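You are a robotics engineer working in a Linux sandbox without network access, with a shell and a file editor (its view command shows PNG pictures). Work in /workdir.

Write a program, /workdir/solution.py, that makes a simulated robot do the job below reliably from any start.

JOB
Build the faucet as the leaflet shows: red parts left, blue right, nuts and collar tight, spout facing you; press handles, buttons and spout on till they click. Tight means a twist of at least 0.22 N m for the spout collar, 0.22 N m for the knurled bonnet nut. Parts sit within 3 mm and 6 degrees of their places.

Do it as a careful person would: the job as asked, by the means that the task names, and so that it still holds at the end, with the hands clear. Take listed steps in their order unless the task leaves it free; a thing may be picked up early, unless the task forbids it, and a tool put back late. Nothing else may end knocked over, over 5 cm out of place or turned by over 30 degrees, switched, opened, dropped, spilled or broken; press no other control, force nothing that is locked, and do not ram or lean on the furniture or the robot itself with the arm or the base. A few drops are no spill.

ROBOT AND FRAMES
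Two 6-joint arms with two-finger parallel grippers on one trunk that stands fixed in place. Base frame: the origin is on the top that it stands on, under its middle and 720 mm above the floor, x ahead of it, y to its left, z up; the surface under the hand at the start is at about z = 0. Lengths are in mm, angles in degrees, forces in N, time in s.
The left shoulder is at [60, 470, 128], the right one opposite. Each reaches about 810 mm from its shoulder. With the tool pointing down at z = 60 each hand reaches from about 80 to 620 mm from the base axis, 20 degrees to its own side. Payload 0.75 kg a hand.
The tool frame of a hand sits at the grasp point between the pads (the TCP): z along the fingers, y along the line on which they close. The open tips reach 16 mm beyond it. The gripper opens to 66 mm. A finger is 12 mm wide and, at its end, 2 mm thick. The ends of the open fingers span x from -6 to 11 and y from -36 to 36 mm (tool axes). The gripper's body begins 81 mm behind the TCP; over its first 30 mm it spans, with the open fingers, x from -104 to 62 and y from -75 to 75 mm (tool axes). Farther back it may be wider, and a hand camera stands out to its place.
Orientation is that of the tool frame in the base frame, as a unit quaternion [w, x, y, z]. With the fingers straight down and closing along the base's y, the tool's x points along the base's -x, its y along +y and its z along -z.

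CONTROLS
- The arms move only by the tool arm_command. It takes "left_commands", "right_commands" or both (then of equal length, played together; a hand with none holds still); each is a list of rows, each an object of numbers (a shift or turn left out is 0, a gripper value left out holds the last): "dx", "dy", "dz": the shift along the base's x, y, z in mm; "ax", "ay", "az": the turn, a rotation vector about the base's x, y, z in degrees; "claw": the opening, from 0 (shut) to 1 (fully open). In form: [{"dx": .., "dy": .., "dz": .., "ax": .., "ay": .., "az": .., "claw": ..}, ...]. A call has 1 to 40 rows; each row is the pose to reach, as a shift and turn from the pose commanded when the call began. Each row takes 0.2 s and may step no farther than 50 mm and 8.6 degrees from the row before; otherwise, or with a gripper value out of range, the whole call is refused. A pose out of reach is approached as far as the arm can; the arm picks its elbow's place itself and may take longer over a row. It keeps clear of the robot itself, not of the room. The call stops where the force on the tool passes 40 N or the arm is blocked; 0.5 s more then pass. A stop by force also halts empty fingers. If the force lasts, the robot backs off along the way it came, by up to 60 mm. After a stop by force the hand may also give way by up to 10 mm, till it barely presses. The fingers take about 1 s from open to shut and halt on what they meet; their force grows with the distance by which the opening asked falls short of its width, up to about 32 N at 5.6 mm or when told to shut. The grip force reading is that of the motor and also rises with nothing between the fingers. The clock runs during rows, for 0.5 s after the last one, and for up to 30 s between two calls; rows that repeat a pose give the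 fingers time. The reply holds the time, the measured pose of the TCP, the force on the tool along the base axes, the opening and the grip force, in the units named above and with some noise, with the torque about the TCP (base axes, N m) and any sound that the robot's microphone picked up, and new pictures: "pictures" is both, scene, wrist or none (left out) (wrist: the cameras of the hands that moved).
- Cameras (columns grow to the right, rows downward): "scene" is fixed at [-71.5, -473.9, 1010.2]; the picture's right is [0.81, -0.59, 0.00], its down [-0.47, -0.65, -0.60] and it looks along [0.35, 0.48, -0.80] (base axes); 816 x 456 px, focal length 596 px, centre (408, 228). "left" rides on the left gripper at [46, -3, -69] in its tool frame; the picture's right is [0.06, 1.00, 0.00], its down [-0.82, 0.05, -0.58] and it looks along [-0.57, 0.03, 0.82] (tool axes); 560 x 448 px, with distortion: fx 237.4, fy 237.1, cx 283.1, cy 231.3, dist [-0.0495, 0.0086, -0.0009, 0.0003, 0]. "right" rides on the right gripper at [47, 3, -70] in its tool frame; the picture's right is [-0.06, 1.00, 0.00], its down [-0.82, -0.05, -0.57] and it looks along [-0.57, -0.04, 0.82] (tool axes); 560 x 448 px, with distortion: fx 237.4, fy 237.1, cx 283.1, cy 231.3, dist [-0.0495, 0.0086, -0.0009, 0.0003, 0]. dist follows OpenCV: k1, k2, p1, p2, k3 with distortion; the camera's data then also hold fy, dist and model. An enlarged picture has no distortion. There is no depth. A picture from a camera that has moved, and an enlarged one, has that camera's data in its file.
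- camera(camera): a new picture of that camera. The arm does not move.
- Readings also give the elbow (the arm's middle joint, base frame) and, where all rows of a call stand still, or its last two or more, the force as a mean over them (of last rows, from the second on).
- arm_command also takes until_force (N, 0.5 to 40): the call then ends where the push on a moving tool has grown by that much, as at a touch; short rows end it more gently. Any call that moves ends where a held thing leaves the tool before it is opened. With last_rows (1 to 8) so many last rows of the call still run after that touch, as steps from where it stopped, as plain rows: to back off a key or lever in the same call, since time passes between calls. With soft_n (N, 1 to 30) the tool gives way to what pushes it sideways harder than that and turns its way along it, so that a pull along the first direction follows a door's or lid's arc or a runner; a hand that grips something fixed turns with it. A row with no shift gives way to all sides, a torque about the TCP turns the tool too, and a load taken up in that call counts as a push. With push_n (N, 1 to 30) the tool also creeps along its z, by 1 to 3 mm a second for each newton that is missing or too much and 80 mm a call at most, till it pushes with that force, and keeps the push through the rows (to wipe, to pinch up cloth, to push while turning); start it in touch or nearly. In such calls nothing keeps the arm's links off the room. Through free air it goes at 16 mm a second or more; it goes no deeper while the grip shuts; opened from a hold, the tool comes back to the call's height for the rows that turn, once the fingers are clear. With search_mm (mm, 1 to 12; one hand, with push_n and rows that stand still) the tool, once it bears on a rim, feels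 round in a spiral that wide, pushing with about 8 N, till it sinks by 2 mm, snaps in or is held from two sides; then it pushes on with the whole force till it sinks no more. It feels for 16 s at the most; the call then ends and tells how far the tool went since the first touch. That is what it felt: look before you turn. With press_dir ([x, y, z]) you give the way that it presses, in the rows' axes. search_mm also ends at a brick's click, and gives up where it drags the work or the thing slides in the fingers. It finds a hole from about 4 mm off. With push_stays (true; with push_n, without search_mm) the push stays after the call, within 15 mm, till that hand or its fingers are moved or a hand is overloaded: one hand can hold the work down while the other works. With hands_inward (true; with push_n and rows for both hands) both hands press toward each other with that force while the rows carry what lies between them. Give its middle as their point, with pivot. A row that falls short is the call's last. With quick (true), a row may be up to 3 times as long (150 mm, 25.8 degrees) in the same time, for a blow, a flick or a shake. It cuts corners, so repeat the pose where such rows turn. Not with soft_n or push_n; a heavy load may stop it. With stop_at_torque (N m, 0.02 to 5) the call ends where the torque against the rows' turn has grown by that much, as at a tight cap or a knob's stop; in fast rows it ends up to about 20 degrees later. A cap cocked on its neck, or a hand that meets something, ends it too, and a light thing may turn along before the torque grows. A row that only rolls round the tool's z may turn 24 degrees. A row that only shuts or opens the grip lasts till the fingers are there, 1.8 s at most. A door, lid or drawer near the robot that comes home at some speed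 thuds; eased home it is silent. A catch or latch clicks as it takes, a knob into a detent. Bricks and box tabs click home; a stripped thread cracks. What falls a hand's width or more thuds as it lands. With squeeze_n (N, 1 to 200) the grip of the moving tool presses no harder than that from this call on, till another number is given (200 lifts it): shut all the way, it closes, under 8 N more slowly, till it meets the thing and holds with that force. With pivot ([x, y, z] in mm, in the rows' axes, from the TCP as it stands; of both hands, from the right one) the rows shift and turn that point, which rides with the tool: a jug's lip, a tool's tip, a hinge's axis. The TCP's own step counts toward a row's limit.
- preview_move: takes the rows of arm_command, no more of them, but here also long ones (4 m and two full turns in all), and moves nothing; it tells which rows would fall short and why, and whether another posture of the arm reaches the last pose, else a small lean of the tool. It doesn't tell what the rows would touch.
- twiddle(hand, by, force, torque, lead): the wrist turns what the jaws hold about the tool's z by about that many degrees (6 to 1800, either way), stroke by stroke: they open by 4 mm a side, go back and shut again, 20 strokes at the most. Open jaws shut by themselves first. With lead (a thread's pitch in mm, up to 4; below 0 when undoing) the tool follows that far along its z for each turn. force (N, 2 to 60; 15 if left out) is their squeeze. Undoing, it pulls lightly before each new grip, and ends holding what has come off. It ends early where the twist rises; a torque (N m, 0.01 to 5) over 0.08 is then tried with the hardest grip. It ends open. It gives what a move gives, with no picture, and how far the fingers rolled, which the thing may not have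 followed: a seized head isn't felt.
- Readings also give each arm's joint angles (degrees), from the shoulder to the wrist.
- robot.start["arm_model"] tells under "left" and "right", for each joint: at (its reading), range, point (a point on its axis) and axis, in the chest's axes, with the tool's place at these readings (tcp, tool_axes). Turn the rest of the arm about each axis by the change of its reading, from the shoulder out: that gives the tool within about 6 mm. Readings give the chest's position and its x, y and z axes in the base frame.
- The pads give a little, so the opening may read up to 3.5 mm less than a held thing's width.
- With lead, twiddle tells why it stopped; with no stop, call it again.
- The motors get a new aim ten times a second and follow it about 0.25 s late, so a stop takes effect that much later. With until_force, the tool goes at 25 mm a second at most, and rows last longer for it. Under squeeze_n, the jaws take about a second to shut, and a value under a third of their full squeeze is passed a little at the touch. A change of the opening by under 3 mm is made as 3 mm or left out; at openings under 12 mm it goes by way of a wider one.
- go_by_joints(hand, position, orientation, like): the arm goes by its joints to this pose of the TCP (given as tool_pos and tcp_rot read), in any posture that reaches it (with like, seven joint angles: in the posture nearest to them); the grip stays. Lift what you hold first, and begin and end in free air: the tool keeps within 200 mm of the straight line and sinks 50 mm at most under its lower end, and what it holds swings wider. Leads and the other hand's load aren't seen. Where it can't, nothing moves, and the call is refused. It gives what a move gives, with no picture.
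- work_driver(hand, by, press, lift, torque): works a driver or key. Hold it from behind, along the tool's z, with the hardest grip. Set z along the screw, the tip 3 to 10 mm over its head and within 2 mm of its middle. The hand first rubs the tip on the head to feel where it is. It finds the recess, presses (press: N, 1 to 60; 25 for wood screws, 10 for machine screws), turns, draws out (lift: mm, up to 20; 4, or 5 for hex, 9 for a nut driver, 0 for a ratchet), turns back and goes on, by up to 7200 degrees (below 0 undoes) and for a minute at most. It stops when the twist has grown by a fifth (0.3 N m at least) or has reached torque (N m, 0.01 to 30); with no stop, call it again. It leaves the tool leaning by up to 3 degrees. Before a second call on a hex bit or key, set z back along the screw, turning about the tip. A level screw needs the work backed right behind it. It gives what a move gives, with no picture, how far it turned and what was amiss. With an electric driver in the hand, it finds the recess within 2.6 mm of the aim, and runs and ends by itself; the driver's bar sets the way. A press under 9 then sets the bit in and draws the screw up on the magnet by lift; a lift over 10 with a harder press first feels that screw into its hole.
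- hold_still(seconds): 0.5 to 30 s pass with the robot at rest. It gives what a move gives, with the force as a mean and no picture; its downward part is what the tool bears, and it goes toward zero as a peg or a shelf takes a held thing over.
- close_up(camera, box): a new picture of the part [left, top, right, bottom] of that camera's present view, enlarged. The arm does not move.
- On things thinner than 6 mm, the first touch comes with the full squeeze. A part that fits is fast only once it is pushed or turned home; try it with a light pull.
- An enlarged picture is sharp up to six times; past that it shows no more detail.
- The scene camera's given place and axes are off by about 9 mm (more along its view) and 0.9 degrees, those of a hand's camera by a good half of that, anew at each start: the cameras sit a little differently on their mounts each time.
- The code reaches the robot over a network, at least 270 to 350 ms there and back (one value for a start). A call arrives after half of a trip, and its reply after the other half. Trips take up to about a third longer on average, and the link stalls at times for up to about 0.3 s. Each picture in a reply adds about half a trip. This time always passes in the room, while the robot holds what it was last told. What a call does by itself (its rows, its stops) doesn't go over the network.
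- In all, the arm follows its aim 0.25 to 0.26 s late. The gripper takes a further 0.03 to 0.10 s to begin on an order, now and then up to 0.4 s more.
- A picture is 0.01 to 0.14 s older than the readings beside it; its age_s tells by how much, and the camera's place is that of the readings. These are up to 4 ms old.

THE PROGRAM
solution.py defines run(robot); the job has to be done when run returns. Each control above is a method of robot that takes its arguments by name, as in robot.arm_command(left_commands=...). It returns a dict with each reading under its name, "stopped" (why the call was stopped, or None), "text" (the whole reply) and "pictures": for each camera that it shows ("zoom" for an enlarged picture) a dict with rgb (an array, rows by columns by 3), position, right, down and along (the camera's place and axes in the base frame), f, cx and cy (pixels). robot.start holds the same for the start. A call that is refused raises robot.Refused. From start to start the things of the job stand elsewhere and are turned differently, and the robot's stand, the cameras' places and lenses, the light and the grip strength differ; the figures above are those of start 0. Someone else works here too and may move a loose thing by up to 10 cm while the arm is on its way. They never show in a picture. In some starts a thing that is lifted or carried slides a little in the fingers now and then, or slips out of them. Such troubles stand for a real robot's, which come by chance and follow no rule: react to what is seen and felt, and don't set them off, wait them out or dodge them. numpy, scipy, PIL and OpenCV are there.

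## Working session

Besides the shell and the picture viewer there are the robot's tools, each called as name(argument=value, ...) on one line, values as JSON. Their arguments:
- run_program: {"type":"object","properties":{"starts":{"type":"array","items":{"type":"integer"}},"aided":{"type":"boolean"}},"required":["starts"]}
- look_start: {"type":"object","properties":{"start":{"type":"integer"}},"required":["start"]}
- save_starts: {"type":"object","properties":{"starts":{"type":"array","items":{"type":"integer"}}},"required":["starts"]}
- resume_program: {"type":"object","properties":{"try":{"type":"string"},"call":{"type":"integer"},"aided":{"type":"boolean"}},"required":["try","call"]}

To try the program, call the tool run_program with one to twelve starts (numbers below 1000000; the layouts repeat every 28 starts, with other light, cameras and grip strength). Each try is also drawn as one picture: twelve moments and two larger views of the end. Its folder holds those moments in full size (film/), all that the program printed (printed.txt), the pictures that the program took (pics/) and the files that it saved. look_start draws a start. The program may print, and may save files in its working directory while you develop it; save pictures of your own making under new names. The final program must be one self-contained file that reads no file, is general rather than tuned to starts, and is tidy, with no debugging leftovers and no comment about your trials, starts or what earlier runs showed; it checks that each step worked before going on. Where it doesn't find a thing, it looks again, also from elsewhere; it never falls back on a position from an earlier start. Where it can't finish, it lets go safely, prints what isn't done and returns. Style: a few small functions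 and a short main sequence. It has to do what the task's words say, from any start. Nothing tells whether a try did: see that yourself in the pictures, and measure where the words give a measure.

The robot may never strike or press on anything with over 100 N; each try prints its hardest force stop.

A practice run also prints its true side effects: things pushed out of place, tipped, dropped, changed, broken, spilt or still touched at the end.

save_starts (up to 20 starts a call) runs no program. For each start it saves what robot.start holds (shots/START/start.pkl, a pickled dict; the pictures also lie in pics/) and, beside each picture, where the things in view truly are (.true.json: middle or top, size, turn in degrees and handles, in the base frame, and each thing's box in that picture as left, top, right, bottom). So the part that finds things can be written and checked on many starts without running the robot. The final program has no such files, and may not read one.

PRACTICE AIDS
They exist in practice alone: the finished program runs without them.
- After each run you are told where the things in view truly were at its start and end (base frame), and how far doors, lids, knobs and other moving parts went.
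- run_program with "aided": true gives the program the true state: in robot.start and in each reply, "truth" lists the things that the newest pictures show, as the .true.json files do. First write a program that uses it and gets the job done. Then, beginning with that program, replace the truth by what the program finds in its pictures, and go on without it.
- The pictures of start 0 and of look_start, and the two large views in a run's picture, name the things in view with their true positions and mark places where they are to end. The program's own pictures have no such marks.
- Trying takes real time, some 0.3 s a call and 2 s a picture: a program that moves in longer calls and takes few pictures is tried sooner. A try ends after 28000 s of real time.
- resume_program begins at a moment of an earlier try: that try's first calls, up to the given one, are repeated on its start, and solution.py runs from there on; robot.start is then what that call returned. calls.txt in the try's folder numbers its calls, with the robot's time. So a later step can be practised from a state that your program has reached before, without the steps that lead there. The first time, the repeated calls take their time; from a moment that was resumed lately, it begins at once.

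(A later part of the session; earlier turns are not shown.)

```bash
cd /workdir && wc -l dev/src/* dev/*.py && cat dev/src/a_geo.py dev/src/b_view.py
```

```text
    88 dev/src/a_geo.py
   155 dev/src/b_view.py
   114 dev/src/c_parts.py
   200 dev/src/d_arm.py
    92 dev/src/e_world.py
    70 dev/src/f_calib.py
    31 dev/src/g_find.py
   149 dev/src/h_handle.py
    88 dev/ba0.py
    18 dev/ba1.py
     3 dev/build.py
    18 dev/cal0.py
    16 dev/cal1.py
    43 dev/dims.py
    24 dev/dims2.py
   899 dev/faucet.py
    37 dev/fing.py
    30 dev/fing2.py
    37 dev/fing3.py
    57 dev/harness.py
    20 dev/kin0.py
    42 dev/kin1.py
    53 dev/kin2.py
    63 dev/lib0.py
    12 dev/mont.py
    28 dev/off.py
    36 dev/play.py
    13 dev/run_head.py
    45 dev/run_mech.py
     7 dev/sheet.py
    38 dev/stiff.py
    18 dev/stub.py
    14 dev/t1.py
     7 dev/tab.py
  2565 total
"""Builds the two-handle faucet of the leaflet with both arms. Lengths are in mm, angles in degrees.

Each arm calibrates itself on pictures of the base slab. The hand cameras then find the parts, and
every part is measured before it is gripped, again in the fingers, and once more where it was put.
"""
import itertools
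from dataclasses import dataclass

import cv2
import numpy as np
from scipy.ndimage import gaussian_filter1d
from scipy.optimize import least_squares
from scipy.spatial import cKDTree
from scipy.spatial.transform import Rotation


class Trouble(Exception):
    """A step did not work."""


# ---------------------------------------------------------------- poses (4 x 4)

inv, norm = np.linalg.inv, np.linalg.norm


def pose(place=(0, 0, 0), turn=(0, 0, 0)):
    result = np.eye(4)
    result[:3, :3] = cv2.Rodrigues(np.radians(np.array(turn, float)))[0]
    result[:3, 3] = place
    return result


def about(axis, angle):
    return pose(turn=np.eye(3)['xyz'.index(axis)] * angle)


def raised(frame, height):
    return pose((0, 0, height)) @ frame


def carry(frame, points):
    return np.asarray(points, float) @ frame[:3, :3].T + frame[:3, 3]


def difference(goal, start):
    """The shift and the rotation vector, in base axes, that lead from one pose to another."""
    turn = Rotation.from_matrix(goal[:3, :3] @ start[:3, :3].T).as_rotvec(degrees=True)
    return np.r_[goal[:3, 3] - start[:3, 3], turn]


def moved(frame, step):
    result = pose(turn=step[3:]) @ frame
    result[:3, 3] = frame[:3, 3] + step[:3]
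    return result


def heading(vector):
    return np.degrees(np.arctan2(vector[1], vector[0]))


def tilt(frame):
    return np.degrees(np.arccos(np.clip(frame[2, 2], -1, 1)))


def wrap(angle, period=360):
    return (angle + period / 2) % period - period / 2


def grid(*axes):
    return np.stack(np.meshgrid(*axes, indexing='ij'), -1).reshape(-1, len(axes))


def box(low, high, step=8):
    """Points on the faces of a box."""
    points = grid(*(np.linspace(a, b, int((b - a) / step) + 2) for a, b in zip(low, high)))
    return points[((points == low) | (points == high)).any(1)]


def circle(radius, height, count=24):
    angle = np.arange(count) * 2 * np.pi / count
    return np.c_[radius * np.cos(angle), radius * np.sin(angle), np.full(count, height)]


def tube(radius, foot, top):
    """Points on a closed cylinder."""
    levels = [(radius, z) for z in np.linspace(foot, top, int((top - foot) / 8) + 2)]
    levels += [(r, top) for r in np.arange(2, radius, 8)]
    return np.vstack([circle(r, z, int(r * 0.8) + 4) for r, z in levels])


# ---------------------------------------------------------------- pictures and edge models

# A tint weighs red, green and blue so that a clear edge makes a step of about one, higher inside.
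LIGHT = np.array([1, 1, 1]) / 120
YELLOW = np.array([1, 1, 0]) / 80
COOL = np.array([-1, 0, 1]) / 20
CHROME = np.array([0, 0, 1]) / 35
BRASS = np.array([0.5, 0.5, -1]) / 25
RED = np.array([1, -0.8, -0.2]) / 35
BLUE = np.array([-1, 0, 1]) / 45
UP = np.array([0, 0, 1.0])


def edges(points, tangents, tint, facing=UP):
    """Rows of point, tangent (inside on its left), tint and the side from which it can be seen."""
    return np.hstack([np.broadcast_to(a, np.shape(points)) for a in (points, tangents, tint, facing)])


def line(start, end, tint, count, facing=UP):
    start, end = np.array(start, float), np.array(end, float)
    points = start + np.outer(np.arange(count) + 0.5, end - start) / count
    return edges(points, (end - start) / norm(end - start), tint, facing)


def ring(radius, height, tint, x=0, y=0, count=36):
    points = circle(radius, height, count)
    return edges(points + (x, y, 0), np.cross(UP, points) / radius, tint)


def frame_of(x, y, half_x, half_y, tint, step):
    """The four sides of a level rectangle."""
    corners = np.array([(1, -1), (1, 1), (-1, 1), (-1, -1), (1, -1)]) * (half_x, half_y) + (x, y)
    return np.vstack([line((*a, 0), (*b, 0), tint, int(norm(b - a) / step))
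                      for a, b in zip(corners, corners[1:])])


def barrel(radius, foot, top, tint, eye, ends=(True, True)):
    """The outline of a cylinder round the z axis as it is seen from the eye."""
    rows = []
    for height, face, wanted in zip((foot, top), (-1, 1), ends):
        rim = ring(radius, height, tint, count=int(12 + 1.5 * radius))
        above = np.sign(eye[2] - height)
        rim[:, 3:6], rim[:, 9:] = rim[:, 3:6] * above, 0
        rows.append(rim[wanted & ((rim[:, :2] @ eye[:2] > radius ** 2) != (above * face > 0))])
    if norm(eye[:2]) > 1.5 * radius:
        for side in (1, -1):
            turn = about('z', heading(eye) + side * np.degrees(np.arccos(radius / norm(eye[:2]))))
            ends = carry(turn, [(radius, 0, foot), (radius, 0, top)])
            rows.append(line(*ends[::side], tint, int((top - foot) / 2.5) + 1, facing=0))
    return np.vstack(rows)


class View:
    """A picture without distortion, with the pose of its camera and what the fingers leave free."""

    def __init__(self, picture, eye):
        self.eye = eye
        self.focus = np.array([picture['f'], picture.get('fy', picture['f'])])
        self.centre = np.array([picture['cx'], picture['cy']]) - 0.5
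        rgb = np.ascontiguousarray(picture['rgb'])
        if 'dist' in picture:
            matrix = np.r_[np.c_[np.diag(self.focus), self.centre], [[0, 0, 1]]]
            rgb = cv2.undistort(rgb, matrix, np.array(picture['dist'], float))
        self.rgb = rgb.astype(np.float32)
        self.free = np.ones(rgb.shape[:2], np.uint8)
        self.grain = min(np.sqrt(picture['f'] / 237), 2)

    def project(self, points):
        local = (points - self.eye[:3, 3]) @ self.eye[:3, :3]
        return local[..., :2] / np.maximum(local[..., 2:], 3) * self.focus + self.centre

    def cast(self, pixels, height):
        rays = np.c_[(pixels - self.centre) / self.focus, np.ones(len(pixels))] @ self.eye[:3, :3].T
        return self.eye[:3, 3] + rays * (height - self.eye[2, 3]) / np.minimum(rays[:, 2:], -0.05)

    def cover(self, points):
        cv2.fillConvexPoly(self.free, cv2.convexHull(self.project(points).astype(np.int32)), 0)

    def trace(self, model, frame):
        """The edges of a model that face the camera, their pixels and their outward normals."""
        rows = model(carry(inv(frame), self.eye[:3, 3]))
        sight = carry(inv(frame), self.eye[:3, 3]) - rows[:, :3]
        rows = rows[(sight * rows[:, 9:]).sum(1) >= 0]
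        pixels = self.project(carry(frame, rows[:, :3]))
        along = self.project(carry(frame, rows[:, :3] + 0.1 * rows[:, 3:6])) - pixels
        normals = along[:, ::-1] * (-1, 1) / (norm(along, axis=1, keepdims=True) + 1e-9)
        return rows, pixels, normals


def sample(image, pixels):
    pixels = np.clip(pixels, -9, 9999).astype(np.float32)
    return cv2.remap(image, pixels[..., 0], pixels[..., 1], cv2.INTER_LINEAR)


def seek(view, model, frame, spread, rounds=5, count=1500):
    """The pose near frame, within a spread along and about its own axes, with the best contrast."""
    random = np.random.default_rng(0)
    mean, cover = np.zeros(6), np.diag(np.square(spread) + 1e-6)
    for _ in range(rounds):
        rows, pixels, normals = view.trace(model, frame @ pose(mean[:3], mean[3:]))
        steps = random.multivariate_normal(mean, cover, count)
        turns = Rotation.from_rotvec(steps[:, 3:], degrees=True).as_matrix()
        spots = view.project(carry(frame, rows[:, :3] @ turns.transpose(0, 2, 1) + steps[:, None, :3]))
        gap = np.clip(np.median(spots.std(0)) / 5, 1.5, 5 * view.grain)
        rgb = cv2.GaussianBlur(view.rgb, (0, 0), gap / 2)
        inner, outer = spots - gap * normals, spots + gap * normals
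        contrast = ((sample(rgb, inner) - sample(rgb, outer)) * rows[:, 6:9]).sum(2)
        seen = sample(view.free, inner) * sample(view.free, outer)
        order = np.argsort(-(np.clip(contrast, -1, 1) * seen).sum(1))
        best = steps[order[:count // 100]]
        mean, cover = best[:3].mean(0), 0.5 * np.cov(best.T) + 0.12 * cover
    return frame @ pose(best[0, :3], best[0, 3:])


def find_edges(view, rows, pixels, normals, reach):
    """How far along its normal each edge lies in the picture, whether it is clear, and in view."""
    offsets = np.arange(-reach - 3, reach + 3.1, 0.5)
    spots = pixels[:, None] + normals[:, None] * offsets[:, None] * view.grain
    values = (sample(view.rgb, spots) * rows[:, None, 6:9]).sum(2)
    slope = -gaussian_filter1d(values, 2, axis=1, order=1)
    free = sample(view.free, spots).astype(np.float32)
    free = cv2.erode(free, np.ones((1, 9), np.uint8))
    peak = 6 + np.argmax((slope * free * (1 - 0.5 * (offsets / reach) ** 2))[:, 6:-6], 1)
    left, top, right = (slope[np.arange(len(peak)), peak + i] for i in (-1, 0, 1))
    fraction = np.clip((left - right) / np.minimum(left - 2 * top + right, -1e-9) / 2, -1, 1)
    seen = free[:, len(offsets) // 2] > 0
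    return offsets[peak] + fraction / 2, seen & (top > 0.04) & (top >= np.maximum(left, right)), seen


class Fit:
    """A model's pose fitted to the edges in a view, starting within a spread of a guess."""

    def __init__(self, view, model, guess, spread, reaches=(10, 6, 4, 3, 2)):
        prior, step = np.diag(1 / np.square(spread)), np.zeros(6)
        self.pose, self.share, self.count, self.weight = guess, 0, 0, prior
        for reach in reaches:
            rows, pixels, normals = view.trace(model, self.pose)
            offsets, clear, seen = find_edges(view, rows, pixels, normals, reach)
            if clear.sum() < 8:
                self.share = self.count = 0
                return
            nudged = [self.pose @ pose(d[:3], d[3:]) for d in np.eye(6) * 0.01]
            slopes = np.array([((view.project(carry(f, rows[:, :3])) - pixels) * normals).sum(1)
                               for f in nudged]).T * 100 / view.grain
            change = np.zeros(6)
            for scale in np.array([1, 0.5, 0.3, 0.25, 0.25]) * reach:
                trust = clear / (1 + ((offsets - slopes @ change) / scale) ** 2) / 1.5
                self.weight = slopes.T * trust @ slopes
                change = np.linalg.solve(self.weight + prior, slopes.T * trust @ offsets - prior @ step)
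            step += change
            self.pose = self.pose @ pose(change[:3], change[3:])
        self.count = (clear & (abs(offsets - slopes @ change) < 1)).sum()
        self.share = self.count / max(seen.sum(), len(rows) / 3)
```

```bash
cd /workdir && cat dev/src/c_parts.py dev/src/d_arm.py
```

```text
# ---------------------------------------------------------------- the things

SLAB_HEIGHT, SIDE = 50, 100
SLAB_EDGES = np.vstack([
    frame_of(-46, SIDE, 8.35, 20.35, RED, 3), frame_of(-46, -SIDE, 8.35, 20.35, BLUE, 3),
    ring(10.8, 27, -YELLOW, y=SIDE), ring(8.85, 40, -YELLOW), ring(10.8, 27, -YELLOW, y=-SIDE)])
SLAB_RIM = frame_of(0, 0, 59.5, 169.2, COOL, 9)
SLAB_RIM[:, 9:] = np.cross(UP, SLAB_RIM[:, 3:6])
SLAB_CLOUD = np.vstack([box((-60, -170, -SLAB_HEIGHT), (60, 170, 0)), tube(15, 0, 40)]
                       + [box((-88, y - 22, -SLAB_HEIGHT), (88, y + 22, -18)) for y in (-140, 140)]
                       + [tube(15, 0, 27) + (0, y, 0) for y in (-SIDE, SIDE)])


def slab_edges(eye):
    return np.vstack([SLAB_EDGES, SLAB_RIM])


def plate_edges(eye):
    """The plate's x axis points to its square end."""
    round_end = ring(27.4, 12, CHROME, x=-107)[10:27]
    corners = ring(11.4, 12, CHROME, x=123, y=16, count=16)[1:4], ring(11.4, 12, CHROME, x=123, y=-16, count=16)[13:]
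    sides = [line((-105 * s, -27.4 * s, 12), (105 * s, -27.4 * s, 12), CHROME, 24) for s in (1, -1)]
    holes = [ring(15.7, 12, -CHROME, x=x, count=24) for x in (-SIDE, 0, SIDE)]
    return np.vstack([round_end, *corners, *sides, *holes, line((134.4, -15, 12), (134.4, 15, 12), CHROME, 6)])


def collar_edges(eye):
    return np.vstack([ring(14.5, 28, -CHROME, count=48), ring(20, 28, CHROME, count=48)])


def nut_edges(eye):
    return np.vstack([ring(8.8, 19, -YELLOW), barrel(18.7, 0.5, 18.3, BRASS, eye)])


def dome_edges(eye):
    return ring(9.1, 32, -CHROME, count=48)


def handle_edges(eye):
    arms = [line(*carry(about('z', angle), [(14, 3.3 * s, 28), (22, 3.3 * s, 28)])[::-s], CHROME, 4)
            for angle in (0, 90, 180, 270) for s in (1, -1)]
    return np.vstack([ring(12, 34, CHROME, count=48), *arms])


def cartridge_edges(tint):
    return lambda eye: np.vstack([barrel(10, 1, 25, tint, eye, (True, False)), ring(4.7, 66, YELLOW, count=24),
                                  barrel(8.1, 27, 38, tint, eye, (False, False))])


def button_edges(tint):
    return lambda eye: barrel(10.4, 11, 16.5, tint, eye)


def spout_axis(step):
    """The middle line of the spout, from the top of its sleeve to its outlet, which lies toward x."""
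    arc = np.arange(0, np.pi, step / 55)
    riser, outlet = np.arange(72, 155, step), np.arange(155, 120, -step)
    x, z = np.r_[0 * riser, 55 - 55 * np.cos(arc), 110 + 0 * outlet], np.r_[riser, 155 + 55 * np.sin(arc), outlet]
    return np.c_[x, 0 * x, z]


@dataclass(eq=False)
class Kind:
    name: str
    cloud: np.ndarray
    edges: object = None
    width: float = 0        # between the fingers
    grip: float = 0         # height at which the middle of the pads goes
    offset: float = 3.5     # of its axis along the tool's x
    spins: tuple = (0,)     # turns of the hand about its axis that suit it
    period: int = 15        # the least turn about its axis that makes no difference

    @property
    def height(self):
        return self.cloud[:, 2].max()

    @property
    def round(self):
        return self.period < 90


def cartridge(name, tint):
    return Kind(name, np.vstack([tube(10, 0, 39), tube(6, 39, 66)]), cartridge_edges(tint), 12, 52)


def button(name, tint):
    return Kind(name, np.vstack([tube(6, 0, 11), tube(10.5, 11, 18.5)]), button_edges(tint), 21, 19.5)


PLATE = Kind('deck plate', box((-135, -28, 0), (135, 28, 12)), plate_edges, 56, 11, spins=(0, 180), period=360)
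COLLAR = Kind('collar', tube(21, 0, 28), collar_edges, 42, 16, 0)
NUT = Kind('nut', tube(19, 0, 19), nut_edges, 38, 13, 0)
DOME = Kind('dome', tube(24.5, 0, 32), dome_edges, 49, 12)
HANDLE = Kind('handle', np.vstack([tube(12.5, 0, 34), box((-29, -5, 22), (29, 5, 32)), box((-5, -29, 22), (5, 29, 32))]),
              handle_edges, 25, 30, 4, (45,), 90)
RED_CARTRIDGE, BLUE_CARTRIDGE = cartridge('red cartridge', RED), cartridge('blue cartridge', BLUE)
RED_BUTTON, BLUE_BUTTON = button('red button', RED), button('blue button', BLUE)
SPOUT = Kind('spout', np.vstack([tube(8, 0, 29), tube(14, 29, 72)]
                                + [spout_axis(7) + 10 * d for d in np.r_[np.eye(3), -np.eye(3)]]), None, 20, 150,
             period=360)
BLOCK = Kind('block', np.vstack([box((-110, -50, 0), (110, 50, 12)), box((-110, -50, 12), (-10, 50, 30)),
                                 box((55, -35, 12), (105, 35, 39))]))
LEAFLET = Kind('leaflet', np.array([(x, y, 265 - 2.75 * abs(x - 96)) for x, y in
                                    grid(np.arange(0, 193, 3), np.arange(-210, 211, 10))]))


class Thing:
    def __init__(self, kind, frame):
        self.kind, self.pose, self.fitted = kind, frame, False

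    def cloud(self):
        return carry(self.pose, self.kind.cloud)


# ---------------------------------------------------------------- the arms

DOWN = about('y', 180)
UPPER_ARM, FOREARM, WRIST = np.array([60.0, 0, 300]), 300, 200
LOWEST, HIGHEST = np.array([-170, -98, 35, -165, 8, -168]), np.array([170, 66, 172, 165, 121, 168])
PLAY = np.array([0.08, 0.6, 0.38, 0.15, 0.15, 0.12])
FULL_OPENING, TIP = 66, 16
FINGER_HULL = np.array([(10, -0.5, 17), (-2, -0.5, 17), (10, 2, 17), (-27, 4, -60), (12.5, 14, -4),
                        (17, 30, -25), (22, 50, -50), (22, 70, -62), (-28, 40, -62)])
FINGER = np.vstack([grid(np.linspace(-2 - 26 * t, 10 + 18 * t, 3 + int(4 * t)),
                         np.linspace(0, 3 + 30 * min(1.5 * t, 1), 2 + int(3 * t)), [TIP - 80 * t])
                    for t in np.linspace(0, 1, 11)])
HAND = np.vstack([box((-36, -76, -112), (32, 76, -80), 14), box((-105, -26, -142), (-30, 26, -98), 14),
                  box((40, -12, -95), (66, 12, -58), 12), box((-32, -32, -230), (32, 32, -112), 22)])
# How far off the readings may be: joint zeros, droop under gravity, camera mount, shoulder place.
ERROR_SPREAD = np.r_[1, 1, 1, 2.5, 2.5, 2.5, 0.01, 0.3, 0.3, 0.3, 0.3, 0.01, 6, 6, 6, 0.5, 0.5, 0.5, 1.5, 1.5, 1]


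def forward(joints):
    """The tool's pose from the shoulder."""
    forearm = about('z', joints[0]) @ about('y', joints[1] + joints[2])
    tool = forearm @ about('z', joints[3]) @ about('y', joints[4]) @ about('z', joints[5])
    tool[:3, 3] = elbow(joints) + FOREARM * forearm[:3, 2] + WRIST * tool[:3, 2]
    return tool


def elbow(joints):
    return carry(about('z', joints[0]) @ about('y', joints[1]), UPPER_ARM)


def backward(tool):
    """The joint angles, elbow up, for a pose from the shoulder."""
    wrist = tool[:3, 3] - WRIST * tool[:3, 2]
    span, upper = norm(wrist), norm(UPPER_ARM)
    lean, up, down = np.degrees(np.arccos(np.clip(
        [wrist[2] / span, (upper ** 2 + span ** 2 - FOREARM ** 2) / (2 * upper * span),
         (FOREARM ** 2 + span ** 2 - upper ** 2) / (2 * FOREARM * span)], -1, 1)))
    shoulder = lean - up - heading(UPPER_ARM[::-2])
    rest = about('y', -lean - down) @ about('z', -heading(wrist)) @ tool
    return np.array([heading(wrist), shoulder, lean + down - shoulder, heading(rest[:2, 2]), tilt(rest),
                     heading(rest[2, :2] * (-1, 1))])


def droop(joints):
    q = np.radians(joints)
    pitch = q[1] + q[2]
    return np.sin([0, q[1], pitch, q[3], pitch + q[4], 0])


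def finger_edges(opening):
    strokes = (((11.6, 13.5, -4), (10.7, 1.6, 9.3), 14), ((8.4, 0, TIP), (0.5, 0, TIP), 6),
               ((-2.55, 0.27, 13), (-17.5, 4.3, -30), 20))
    rows = []
    for (start, end, count), side in itertools.product(strokes, (1, -1)):
        ends = (np.array([start, end]) + (0, opening / 2, 0)) * (1, side, 1)
        rows.append(line(*ends[::side], -LIGHT, count, facing=0))
    return np.vstack(rows)


class Link:
    """The robot's controls, keeping the newest readings."""

    def __init__(self, robot):
        self.robot, self.readings = robot, robot.start

    def __call__(self, control, **arguments):
        try:
            reply = getattr(self.robot, control)(**arguments)
        except self.robot.Refused as refusal:
            raise Trouble(f'{control} was refused: {refusal}') from None
        if 'left_tool_pos' in reply:
            self.readings = reply
        return reply


class Arm:
    """One arm with its camera. Poses are true ones, as far as the calibration in `error` knows."""

    def __init__(self, link, side):
        self.link, self.side, self.sign = link, side, 1 if side == 'left' else -1
        self.shoulder = np.add(link.readings['arm_model'][side]['point'][1], link.readings['chest position'])
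        self.error = np.zeros(len(ERROR_SPREAD))
        self.sightings = []
        self.slack = np.zeros(6)
        self.lens = {key: link.readings['pictures'][side][key] for key in ('f', 'cx', 'cy')}

    def reading(self, name):
        return np.array(self.link.readings[f'{self.side}_{name}'])

    def joints(self):
        """The joint angles as read, sharpened by the finer reading of the tool's place."""
        angles = np.delete(self.reading('joint angles'), 2)
        angles[[0, 3, 5]] *= -self.sign
        tool = forward(angles)
        tool[:3, 3] = self.reading('tool_pos') - self.shoulder
        return angles + wrap(backward(tool) - angles)

    def tool(self, joints=None, error=None):
        joints = self.joints() if joints is None else joints
        error = self.error if error is None else error
        return pose(self.shoulder + error[18:]) @ forward(joints + error[:6] + error[6:12] * droop(joints))

    def mount(self, error=None):
        error = self.error if error is None else error
        usual = pose((47, -3 * self.sign, -70), (-1.05 * self.sign, -35.1, -3.35 * self.sign))
        return moved(usual @ about('z', 90), error[12:18])

    def joints_for(self, tool):
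        joints = backward(pose(-self.shoulder - self.error[18:]) @ tool)
        return joints - self.error[:6] - self.error[6:12] * droop(joints)

    def reaches(self, tool):
        joints = self.joints_for(tool)
        return (joints > LOWEST).all() and (joints < HIGHEST).all()

    def opening(self):
        return float(self.reading('grip_width'))

    def body(self, tool, opening):
        """Points on the fingers, the hand and the forearm."""
        finger = FINGER + (0, opening / 2, 0)
        wrist = carry(tool, (0, 0, -WRIST))
        forearm = np.linspace(self.shoulder + elbow(self.joints_for(tool)), wrist, 12)[2:] - (0, 0, 35)
        return np.vstack([carry(tool, np.vstack([finger, finger * (1, -1, 1), HAND])), forearm])

    def send(self, steps, opening=None, **options):
        rows = [dict(zip(('dx', 'dy', 'dz', 'ax', 'ay', 'az'), map(float, step))) for step in steps]
        if opening is not None:
            for row in rows:
                row['claw'] = min(opening / FULL_OPENING, 1.0)
        return self.link('arm_command', **{f'{self.side}_commands': rows}, **options)

    def steer(self, stops, opening=None, **options):
        """Goes through joint angles, a row each, leading every joint by the play that its friction makes."""
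        start, slack, rows = self.joints(), self.slack, []
        for before, joints in zip([start, *stops], stops):
            slack = np.where(abs(joints - before) > 0.04, np.sign(joints - before) * PLAY, slack)
            rows.append(difference(forward(joints + slack - self.slack), forward(start)))
        reply = self.send(rows, opening, **options)
        stuck = abs(self.joints() - start) < 0.12
        self.slack = np.clip(slack + stuck * (stops[-1] - self.joints()), -PLAY - 0.5, PLAY + 0.5)
        return reply

    def slide(self, goal, pace=10, **options):
        """Goes straight to the goal."""
        start = forward(self.joints())
        step = difference(forward(self.joints_for(goal)), start)
        shares = np.linspace(0, 1, int(max(norm(step[:3]) / pace, norm(step[3:]) / 5)) + 2)[1:]
        return self.steer([backward(moved(start, share * step)) for share in shares], **options)

    def follow(self, route, pace, opening=None):
        """Goes through a list of joint angles."""
        stops = [self.joints()]
        for goal in route:
            for count in itertools.count(1):
                leg = np.linspace(stops[-1], goal, count + 1)
                tools = [forward(joints) for joints in leg]
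                steps = np.array([difference(b, a) for a, b in zip(tools, tools[1:])])
                if norm(steps[:, :3], axis=1).max() < pace and norm(steps[:, 3:], axis=1).max() < 6.2:
                    break
            stops.extend(leg[1:] if abs(goal - leg[0]).max() > 0.01 else [])
        for first in range(1, len(stops), 26):
            reply = self.steer(stops[first:first + 26], opening)
            if reply['stopped']:
                raise Trouble(f'the {self.side} arm was stopped: {reply["stopped"]}')

    def settle(self, start, goal, tolerance=1.3):
        """Comes to the goal from about the start in equal steps of every joint, so that none of them sticks."""
        joints = self.joints_for(goal)
        lead = self.joints_for(start) - joints
        lead[[0, 3, 5]] = np.where(lead[[0, 3, 5]] < -0.3, -1, 1) * (1.3, 2.0, 1.8)
        for _ in range(3):
            for rest in (1, 0.5, 0):
                self.follow([joints + rest * lead], 20 if rest == 1 else 4)
            if norm((inv(goal) @ self.tool())[:2, 3]) < tolerance:
                break

    def set_opening(self, opening, **options):
        return self.send([np.zeros(6)], opening, **options)

    def view(self, picture, masked=True):
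        view = View(picture, self.tool() @ self.mount())
        for side in (1, -1) if masked else ():
            view.cover(carry(self.tool(), (FINGER_HULL + (0, self.opening() / 2, 0)) * (1, side, 1)))
        view.free[-20:] &= 'dist' not in picture
        return view

    def picture(self):
        return self.send([np.zeros(6)], pictures='wrist')['pictures'][self.side]

    def zoom(self, points, margin=14):
        """An enlarged view of the place where some points are."""
        local = carry(inv(self.tool() @ self.mount()), points)
        pixels = local[:, :2] / np.maximum(local[:, 2:], 3) * self.lens['f'] + (self.lens['cx'], self.lens['cy'])
        half = np.clip((np.ptp(pixels, axis=0) / 2 + margin).dot(np.diag([1, 1.25])).max(), 48, 270) * np.array([1, 0.8])
        middle = np.clip((pixels.min(0) + pixels.max(0)) / 2, half, (560, 448) - half)
        part = [int(v) for v in np.r_[middle - half, middle + half]]
        return self.view(self.link('close_up', camera=self.side, box=part)['pictures']['zoom'])
```

```bash
cd /workdir && cat dev/src/e_world.py dev/src/f_calib.py dev/src/g_find.py
```

```text
# ---------------------------------------------------------------- the workplace and ways through it

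POST = np.vstack([tube(52, 0, 110)] + [tube(32, z, z + 40) - (0.25 * (z - 110), 0, 0) for z in range(110, 600, 40)])
ARM_BASE = np.vstack([tube(102, 0, 20), tube(58, 20, 80), tube(48, 80, 170)])
WALL = grid(np.arange(-100, 760, 12), [0], np.arange(0, 620, 12))
FENCE = grid([745], np.arange(-1000, 900, 12), np.arange(0, 620, 12))
UNKNOWN = grid(np.arange(120, 760, 12), np.arange(-800, 760, 12), [268])


class World:
    """The arms, the slab's pose and the things that have been found."""

    def __init__(self, robot):
        link = Link(robot)
        self.arms = [Arm(link, 'left'), Arm(link, 'right')]
        self.slab = None
        self.things = []
        self.wall = -585

    def obstacles(self, without=()):
        clouds = [POST, FENCE, WALL + (0, self.wall, 0)] + [ARM_BASE + arm.shoulder * (1, 1, 0) for arm in self.arms]
        clouds += [thing.cloud() for thing in self.things if thing not in without]
        clouds.append(carry(self.slab, SLAB_CLOUD) if self.things else UNKNOWN)
        return cKDTree(np.vstack(clouds))


def clearance(obstacles, points, most=40):
    return min(obstacles.query(points, distance_upper_bound=most)[0].min(), most)


def overhead(arm, tool, height):
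    """The tool lifted to a height, and drawn toward the shoulder as far as it has to be."""
    tool = raised(tool, max(height - tool[2, 3], 0))
    inward = (arm.shoulder - tool[:3, 3]) * (1, 1, 0)
    for share in np.arange(0, 0.6, 0.02):
        if arm.reaches(pose(share * inward) @ tool):
            return pose(share * inward) @ tool
    return tool


def fly(world, arm, goal, held=None, opening=None):
    """Takes the hand to a pose over the lowest way that is clear."""
    obstacles, start = world.obstacles([held]), arm.tool()
    load = np.zeros((0, 3)) if held is None else carry(inv(start), held.cloud())

    def room(tool):
        points = np.vstack([arm.body(tool, max(arm.opening(), opening or 0)), carry(tool, load)])
        return min(clearance(obstacles, points), points[:, 2].min())

    ends, choices = np.array([room(start), room(goal)]), []
    for height in (0, 130, 180, 240, 300, 350, 400, 460):
        route = [arm.joints()] + [arm.joints_for(tool) for tool in
                                  (overhead(arm, start, height), overhead(arm, goal, height), goal)]
        tools = [arm.tool(joints) for a, b in zip(route, route[1:])
                 for joints in np.linspace(a, b, int(abs(b - a).max() / 3) + 2)]
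        away = np.array([[norm(tool[:3, 3] - end[:3, 3]) for end in (start, goal)] for tool in tools])
        needed = np.minimum((ends + away / 4).min(1), 30)
        choices.append((min(room(tool) - need for tool, need in zip(tools, needed)), route))
        if choices[-1][0] > -4:
            break
    arm.follow(max(choices, key=lambda choice: choice[0])[1][1:], 32 if held is None else 28, opening)
    if norm(arm.tool()[:3, 3] - goal[:3, 3]) > 14:
        arm.slide(goal)


def park(world, arm):
    home = pose(arm.shoulder * (1, 1, 0) + (280, -20 * arm.sign, 350)) @ DOWN
    fly(world, arm, home)


def travel(world, arm, goal, held=None, opening=None):
    for other in world.arms:
        if other is not arm and other.sign * other.tool()[1, 3] < 380:
            park(world, other)
    fly(world, arm, goal, held, opening)


def viewpoint(world, arm, target, distance, out=0, aside=0, roll=0):
    """A free pose from which the camera has the target above the fingers, near the leans asked for."""
    bearing, obstacles = about('z', heading(target - arm.shoulder)), world.obstacles()
    sight = arm.mount()[:3, 3], np.array([-0.17, 0, 0.985])
    changes = grid(np.arange(-20, 71, 10), (0, -15, 15), (0, -30, 30, -60, 60, -90, 90), (1, 1.2, 1.45, 1.75, 2.1, 2.5))
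    for more, side, turn, scale in changes[np.argsort(abs(changes - (0, 0, 0, 1)) @ (1, 1, 0.3, 70))]:
        tool = bearing @ about('y', -out - more + 10) @ about('x', aside + side) @ DOWN @ about('z', roll + turn)
        tool[:3, 3] = target - carry(tool, sight[0] + sight[1] * distance * scale)
        if arm.reaches(tool) and (world.things or tool[2, 3] > 300):
            points = arm.body(tool, FULL_OPENING)
            if clearance(obstacles, points) > 28 and points[:, 2].min() > 30:
                return tool
    raise Trouble(f'no place to look from at {np.round(target)}')


# ---------------------------------------------------------------- calibration

def note_sighting(arm, view, fit, joints, floor):
    """Keeps the pose in the camera of the slab, or of the fingers if no joint angles are given."""
    spread = inv(fit.weight + 1e-3 * np.eye(6)) + np.diag(np.square(floor))
    arm.sightings.append((joints, inv(view.eye) @ fit.pose, np.linalg.cholesky(inv(spread)).T))


def calibrate(world):
    """Fits both arms' errors and the slab's place to all sightings."""
    def misses(values):
        slab = pose((*values[:2], SLAB_HEIGHT), (0, 0, values[2]))
        result = [(values[:3] - (290, 0, 0)) / (50, 500, 5)]
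        for arm, error in zip(world.arms, values[3:].reshape(2, -1)):
            result.append(error / ERROR_SPREAD)
            for joints, seen, weight in arm.sightings:
                found = arm.mount(error) @ seen
                if joints is not None:
                    found = inv(slab) @ arm.tool(joints, error) @ found
                result.append(weight @ difference(found, pose()))
        return np.concatenate(result)

    start = np.r_[(290, 0) if world.slab is None else world.slab[:2, 3], 0, world.arms[0].error, world.arms[1].error]
    values = least_squares(misses, start, loss='soft_l1', f_scale=2, x_scale='jac', max_nfev=8).x
    world.slab = pose((*values[:2], SLAB_HEIGHT), (0, 0, values[2]))
    for arm, error in zip(world.arms, values[3:].reshape(2, -1)):
        arm.error = error


def sight_fingers(arm, picture):
    view, rows = arm.view(picture, masked=False), finger_edges(arm.opening())
    guess = seek(view, lambda eye: rows, arm.tool(), (6, 6, 8, 0, 0, 0))
    fit = Fit(view, lambda eye: rows, guess, (6, 6, 6, 0.4, 0.4, 0.4))
    if fit.share > 0.5:
        note_sighting(arm, view, fit, None, (0.5, 0.3, 0.5, 0.5, 0.5, 0.5))
        arm.error[12:15] = (inv(fit.pose) @ view.eye)[:3, 3] - arm.mount(0 * arm.error)[:3, 3]
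    return fit.share > 0.5


def sight_slab(world, arm, picture):
    view = arm.view(picture)
    known = sum(joints is not None for joints, _, _ in arm.sightings)
    guess = world.slab if known else spot_slab(view)
    scale = 1 if known < 3 else 0.3
    guess = seek(view, slab_edges, guess, np.array([12, 12, 12, 3, 3, 2.5]) * scale, rounds=7)
    fit = Fit(view, slab_edges, guess, (20, 20, 20, 5, 5, 5))
    good = fit.share > 0.5 and fit.count > 70
    if good:
        note_sighting(arm, view, fit, arm.joints(), (0.2, 0.2, 0.2, 0.04, 0.04, 0.04))
        calibrate(world)
    return good


def study_slab(world, arm, looks):
    """Takes sightings of the slab: each look is a place along it, a distance, two leans and a roll."""
    for along, distance, out, aside, roll in looks:
        target = np.array([290, 60 * arm.sign - 60 + along, SLAB_HEIGHT]) if world.slab is None \
            else carry(world.slab, (-10, along * arm.sign, 0))
        travel(world, arm, viewpoint(world, arm, target, distance, out, aside * arm.sign, roll * arm.sign))
        picture = arm.picture()
        if sum(joints is None for joints, _, _ in arm.sightings) < 2:
            sight_fingers(arm, picture)
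        sight_slab(world, arm, picture)


HIGH_LOOKS = ((0, 370, 10, 0, -45), (0, 370, 10, -15, 40), (30, 370, 20, 15, -110), (0, 370, 25, 0, 110))
LOW_LOOKS = ((50, 200, 10, 0, -40), (0, 220, 10, 20, 60), (0, 200, 20, -20, -130), (-50, 200, 10, 0, 10),
             (50, 220, -10, 0, 130))


# ---------------------------------------------------------------- finding things

def ramp(values, zero, one):
    return np.clip((values - zero) / (one - zero), 0, 1)


def colours(view):
    """How far each pixel is grey, red and blue, judged against the wood of the table."""
    log = np.log(cv2.GaussianBlur(view.rgb, (0, 0), 0.7) + 8)
    warm, pink = log[..., 0] - log[..., 2], log[..., 0] - log[..., 1]
    wood = (warm > 0.3) & (warm < 0.9) & (view.free > 0)
    warm = warm - (np.median(warm[wood]) if wood.any() else 0.55)
    pink = pink - 0.42 * (warm + 0.55)
    return {'grey': ramp(warm, -0.2, -0.35) * ramp(warm, -1.0, -0.8), 'red': ramp(pink, 0.1, 0.25),
            'blue': ramp(warm, -0.8, -1.05)}


def spot_slab(view):
    maps = colours(view)
    x, y = np.arange(150, 430, 4.0), np.arange(-560, 400, 4.0)
    pixels = view.project(grid(x, y, [SLAB_HEIGHT])).reshape(len(x), len(y), 2)
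    free = sample(view.free, pixels)
    flat = {name: sample(values.astype(np.float32), pixels) * free for name, values in maps.items()}
    score = cv2.blur(flat['grey'], (85, 30))
    for name, side in (('red', SIDE), ('blue', -SIDE)):
        label = cv2.dilate(cv2.blur(flat[name], (8, 3)), np.ones((5, 7)))
        score = score + np.roll(cv2.GaussianBlur(label, (0, 0), 2), (11, -side // 4), (0, 1))
    row, column = np.unravel_index(score.argmax(), score.shape)
    return pose((x[row], y[column], SLAB_HEIGHT))
```

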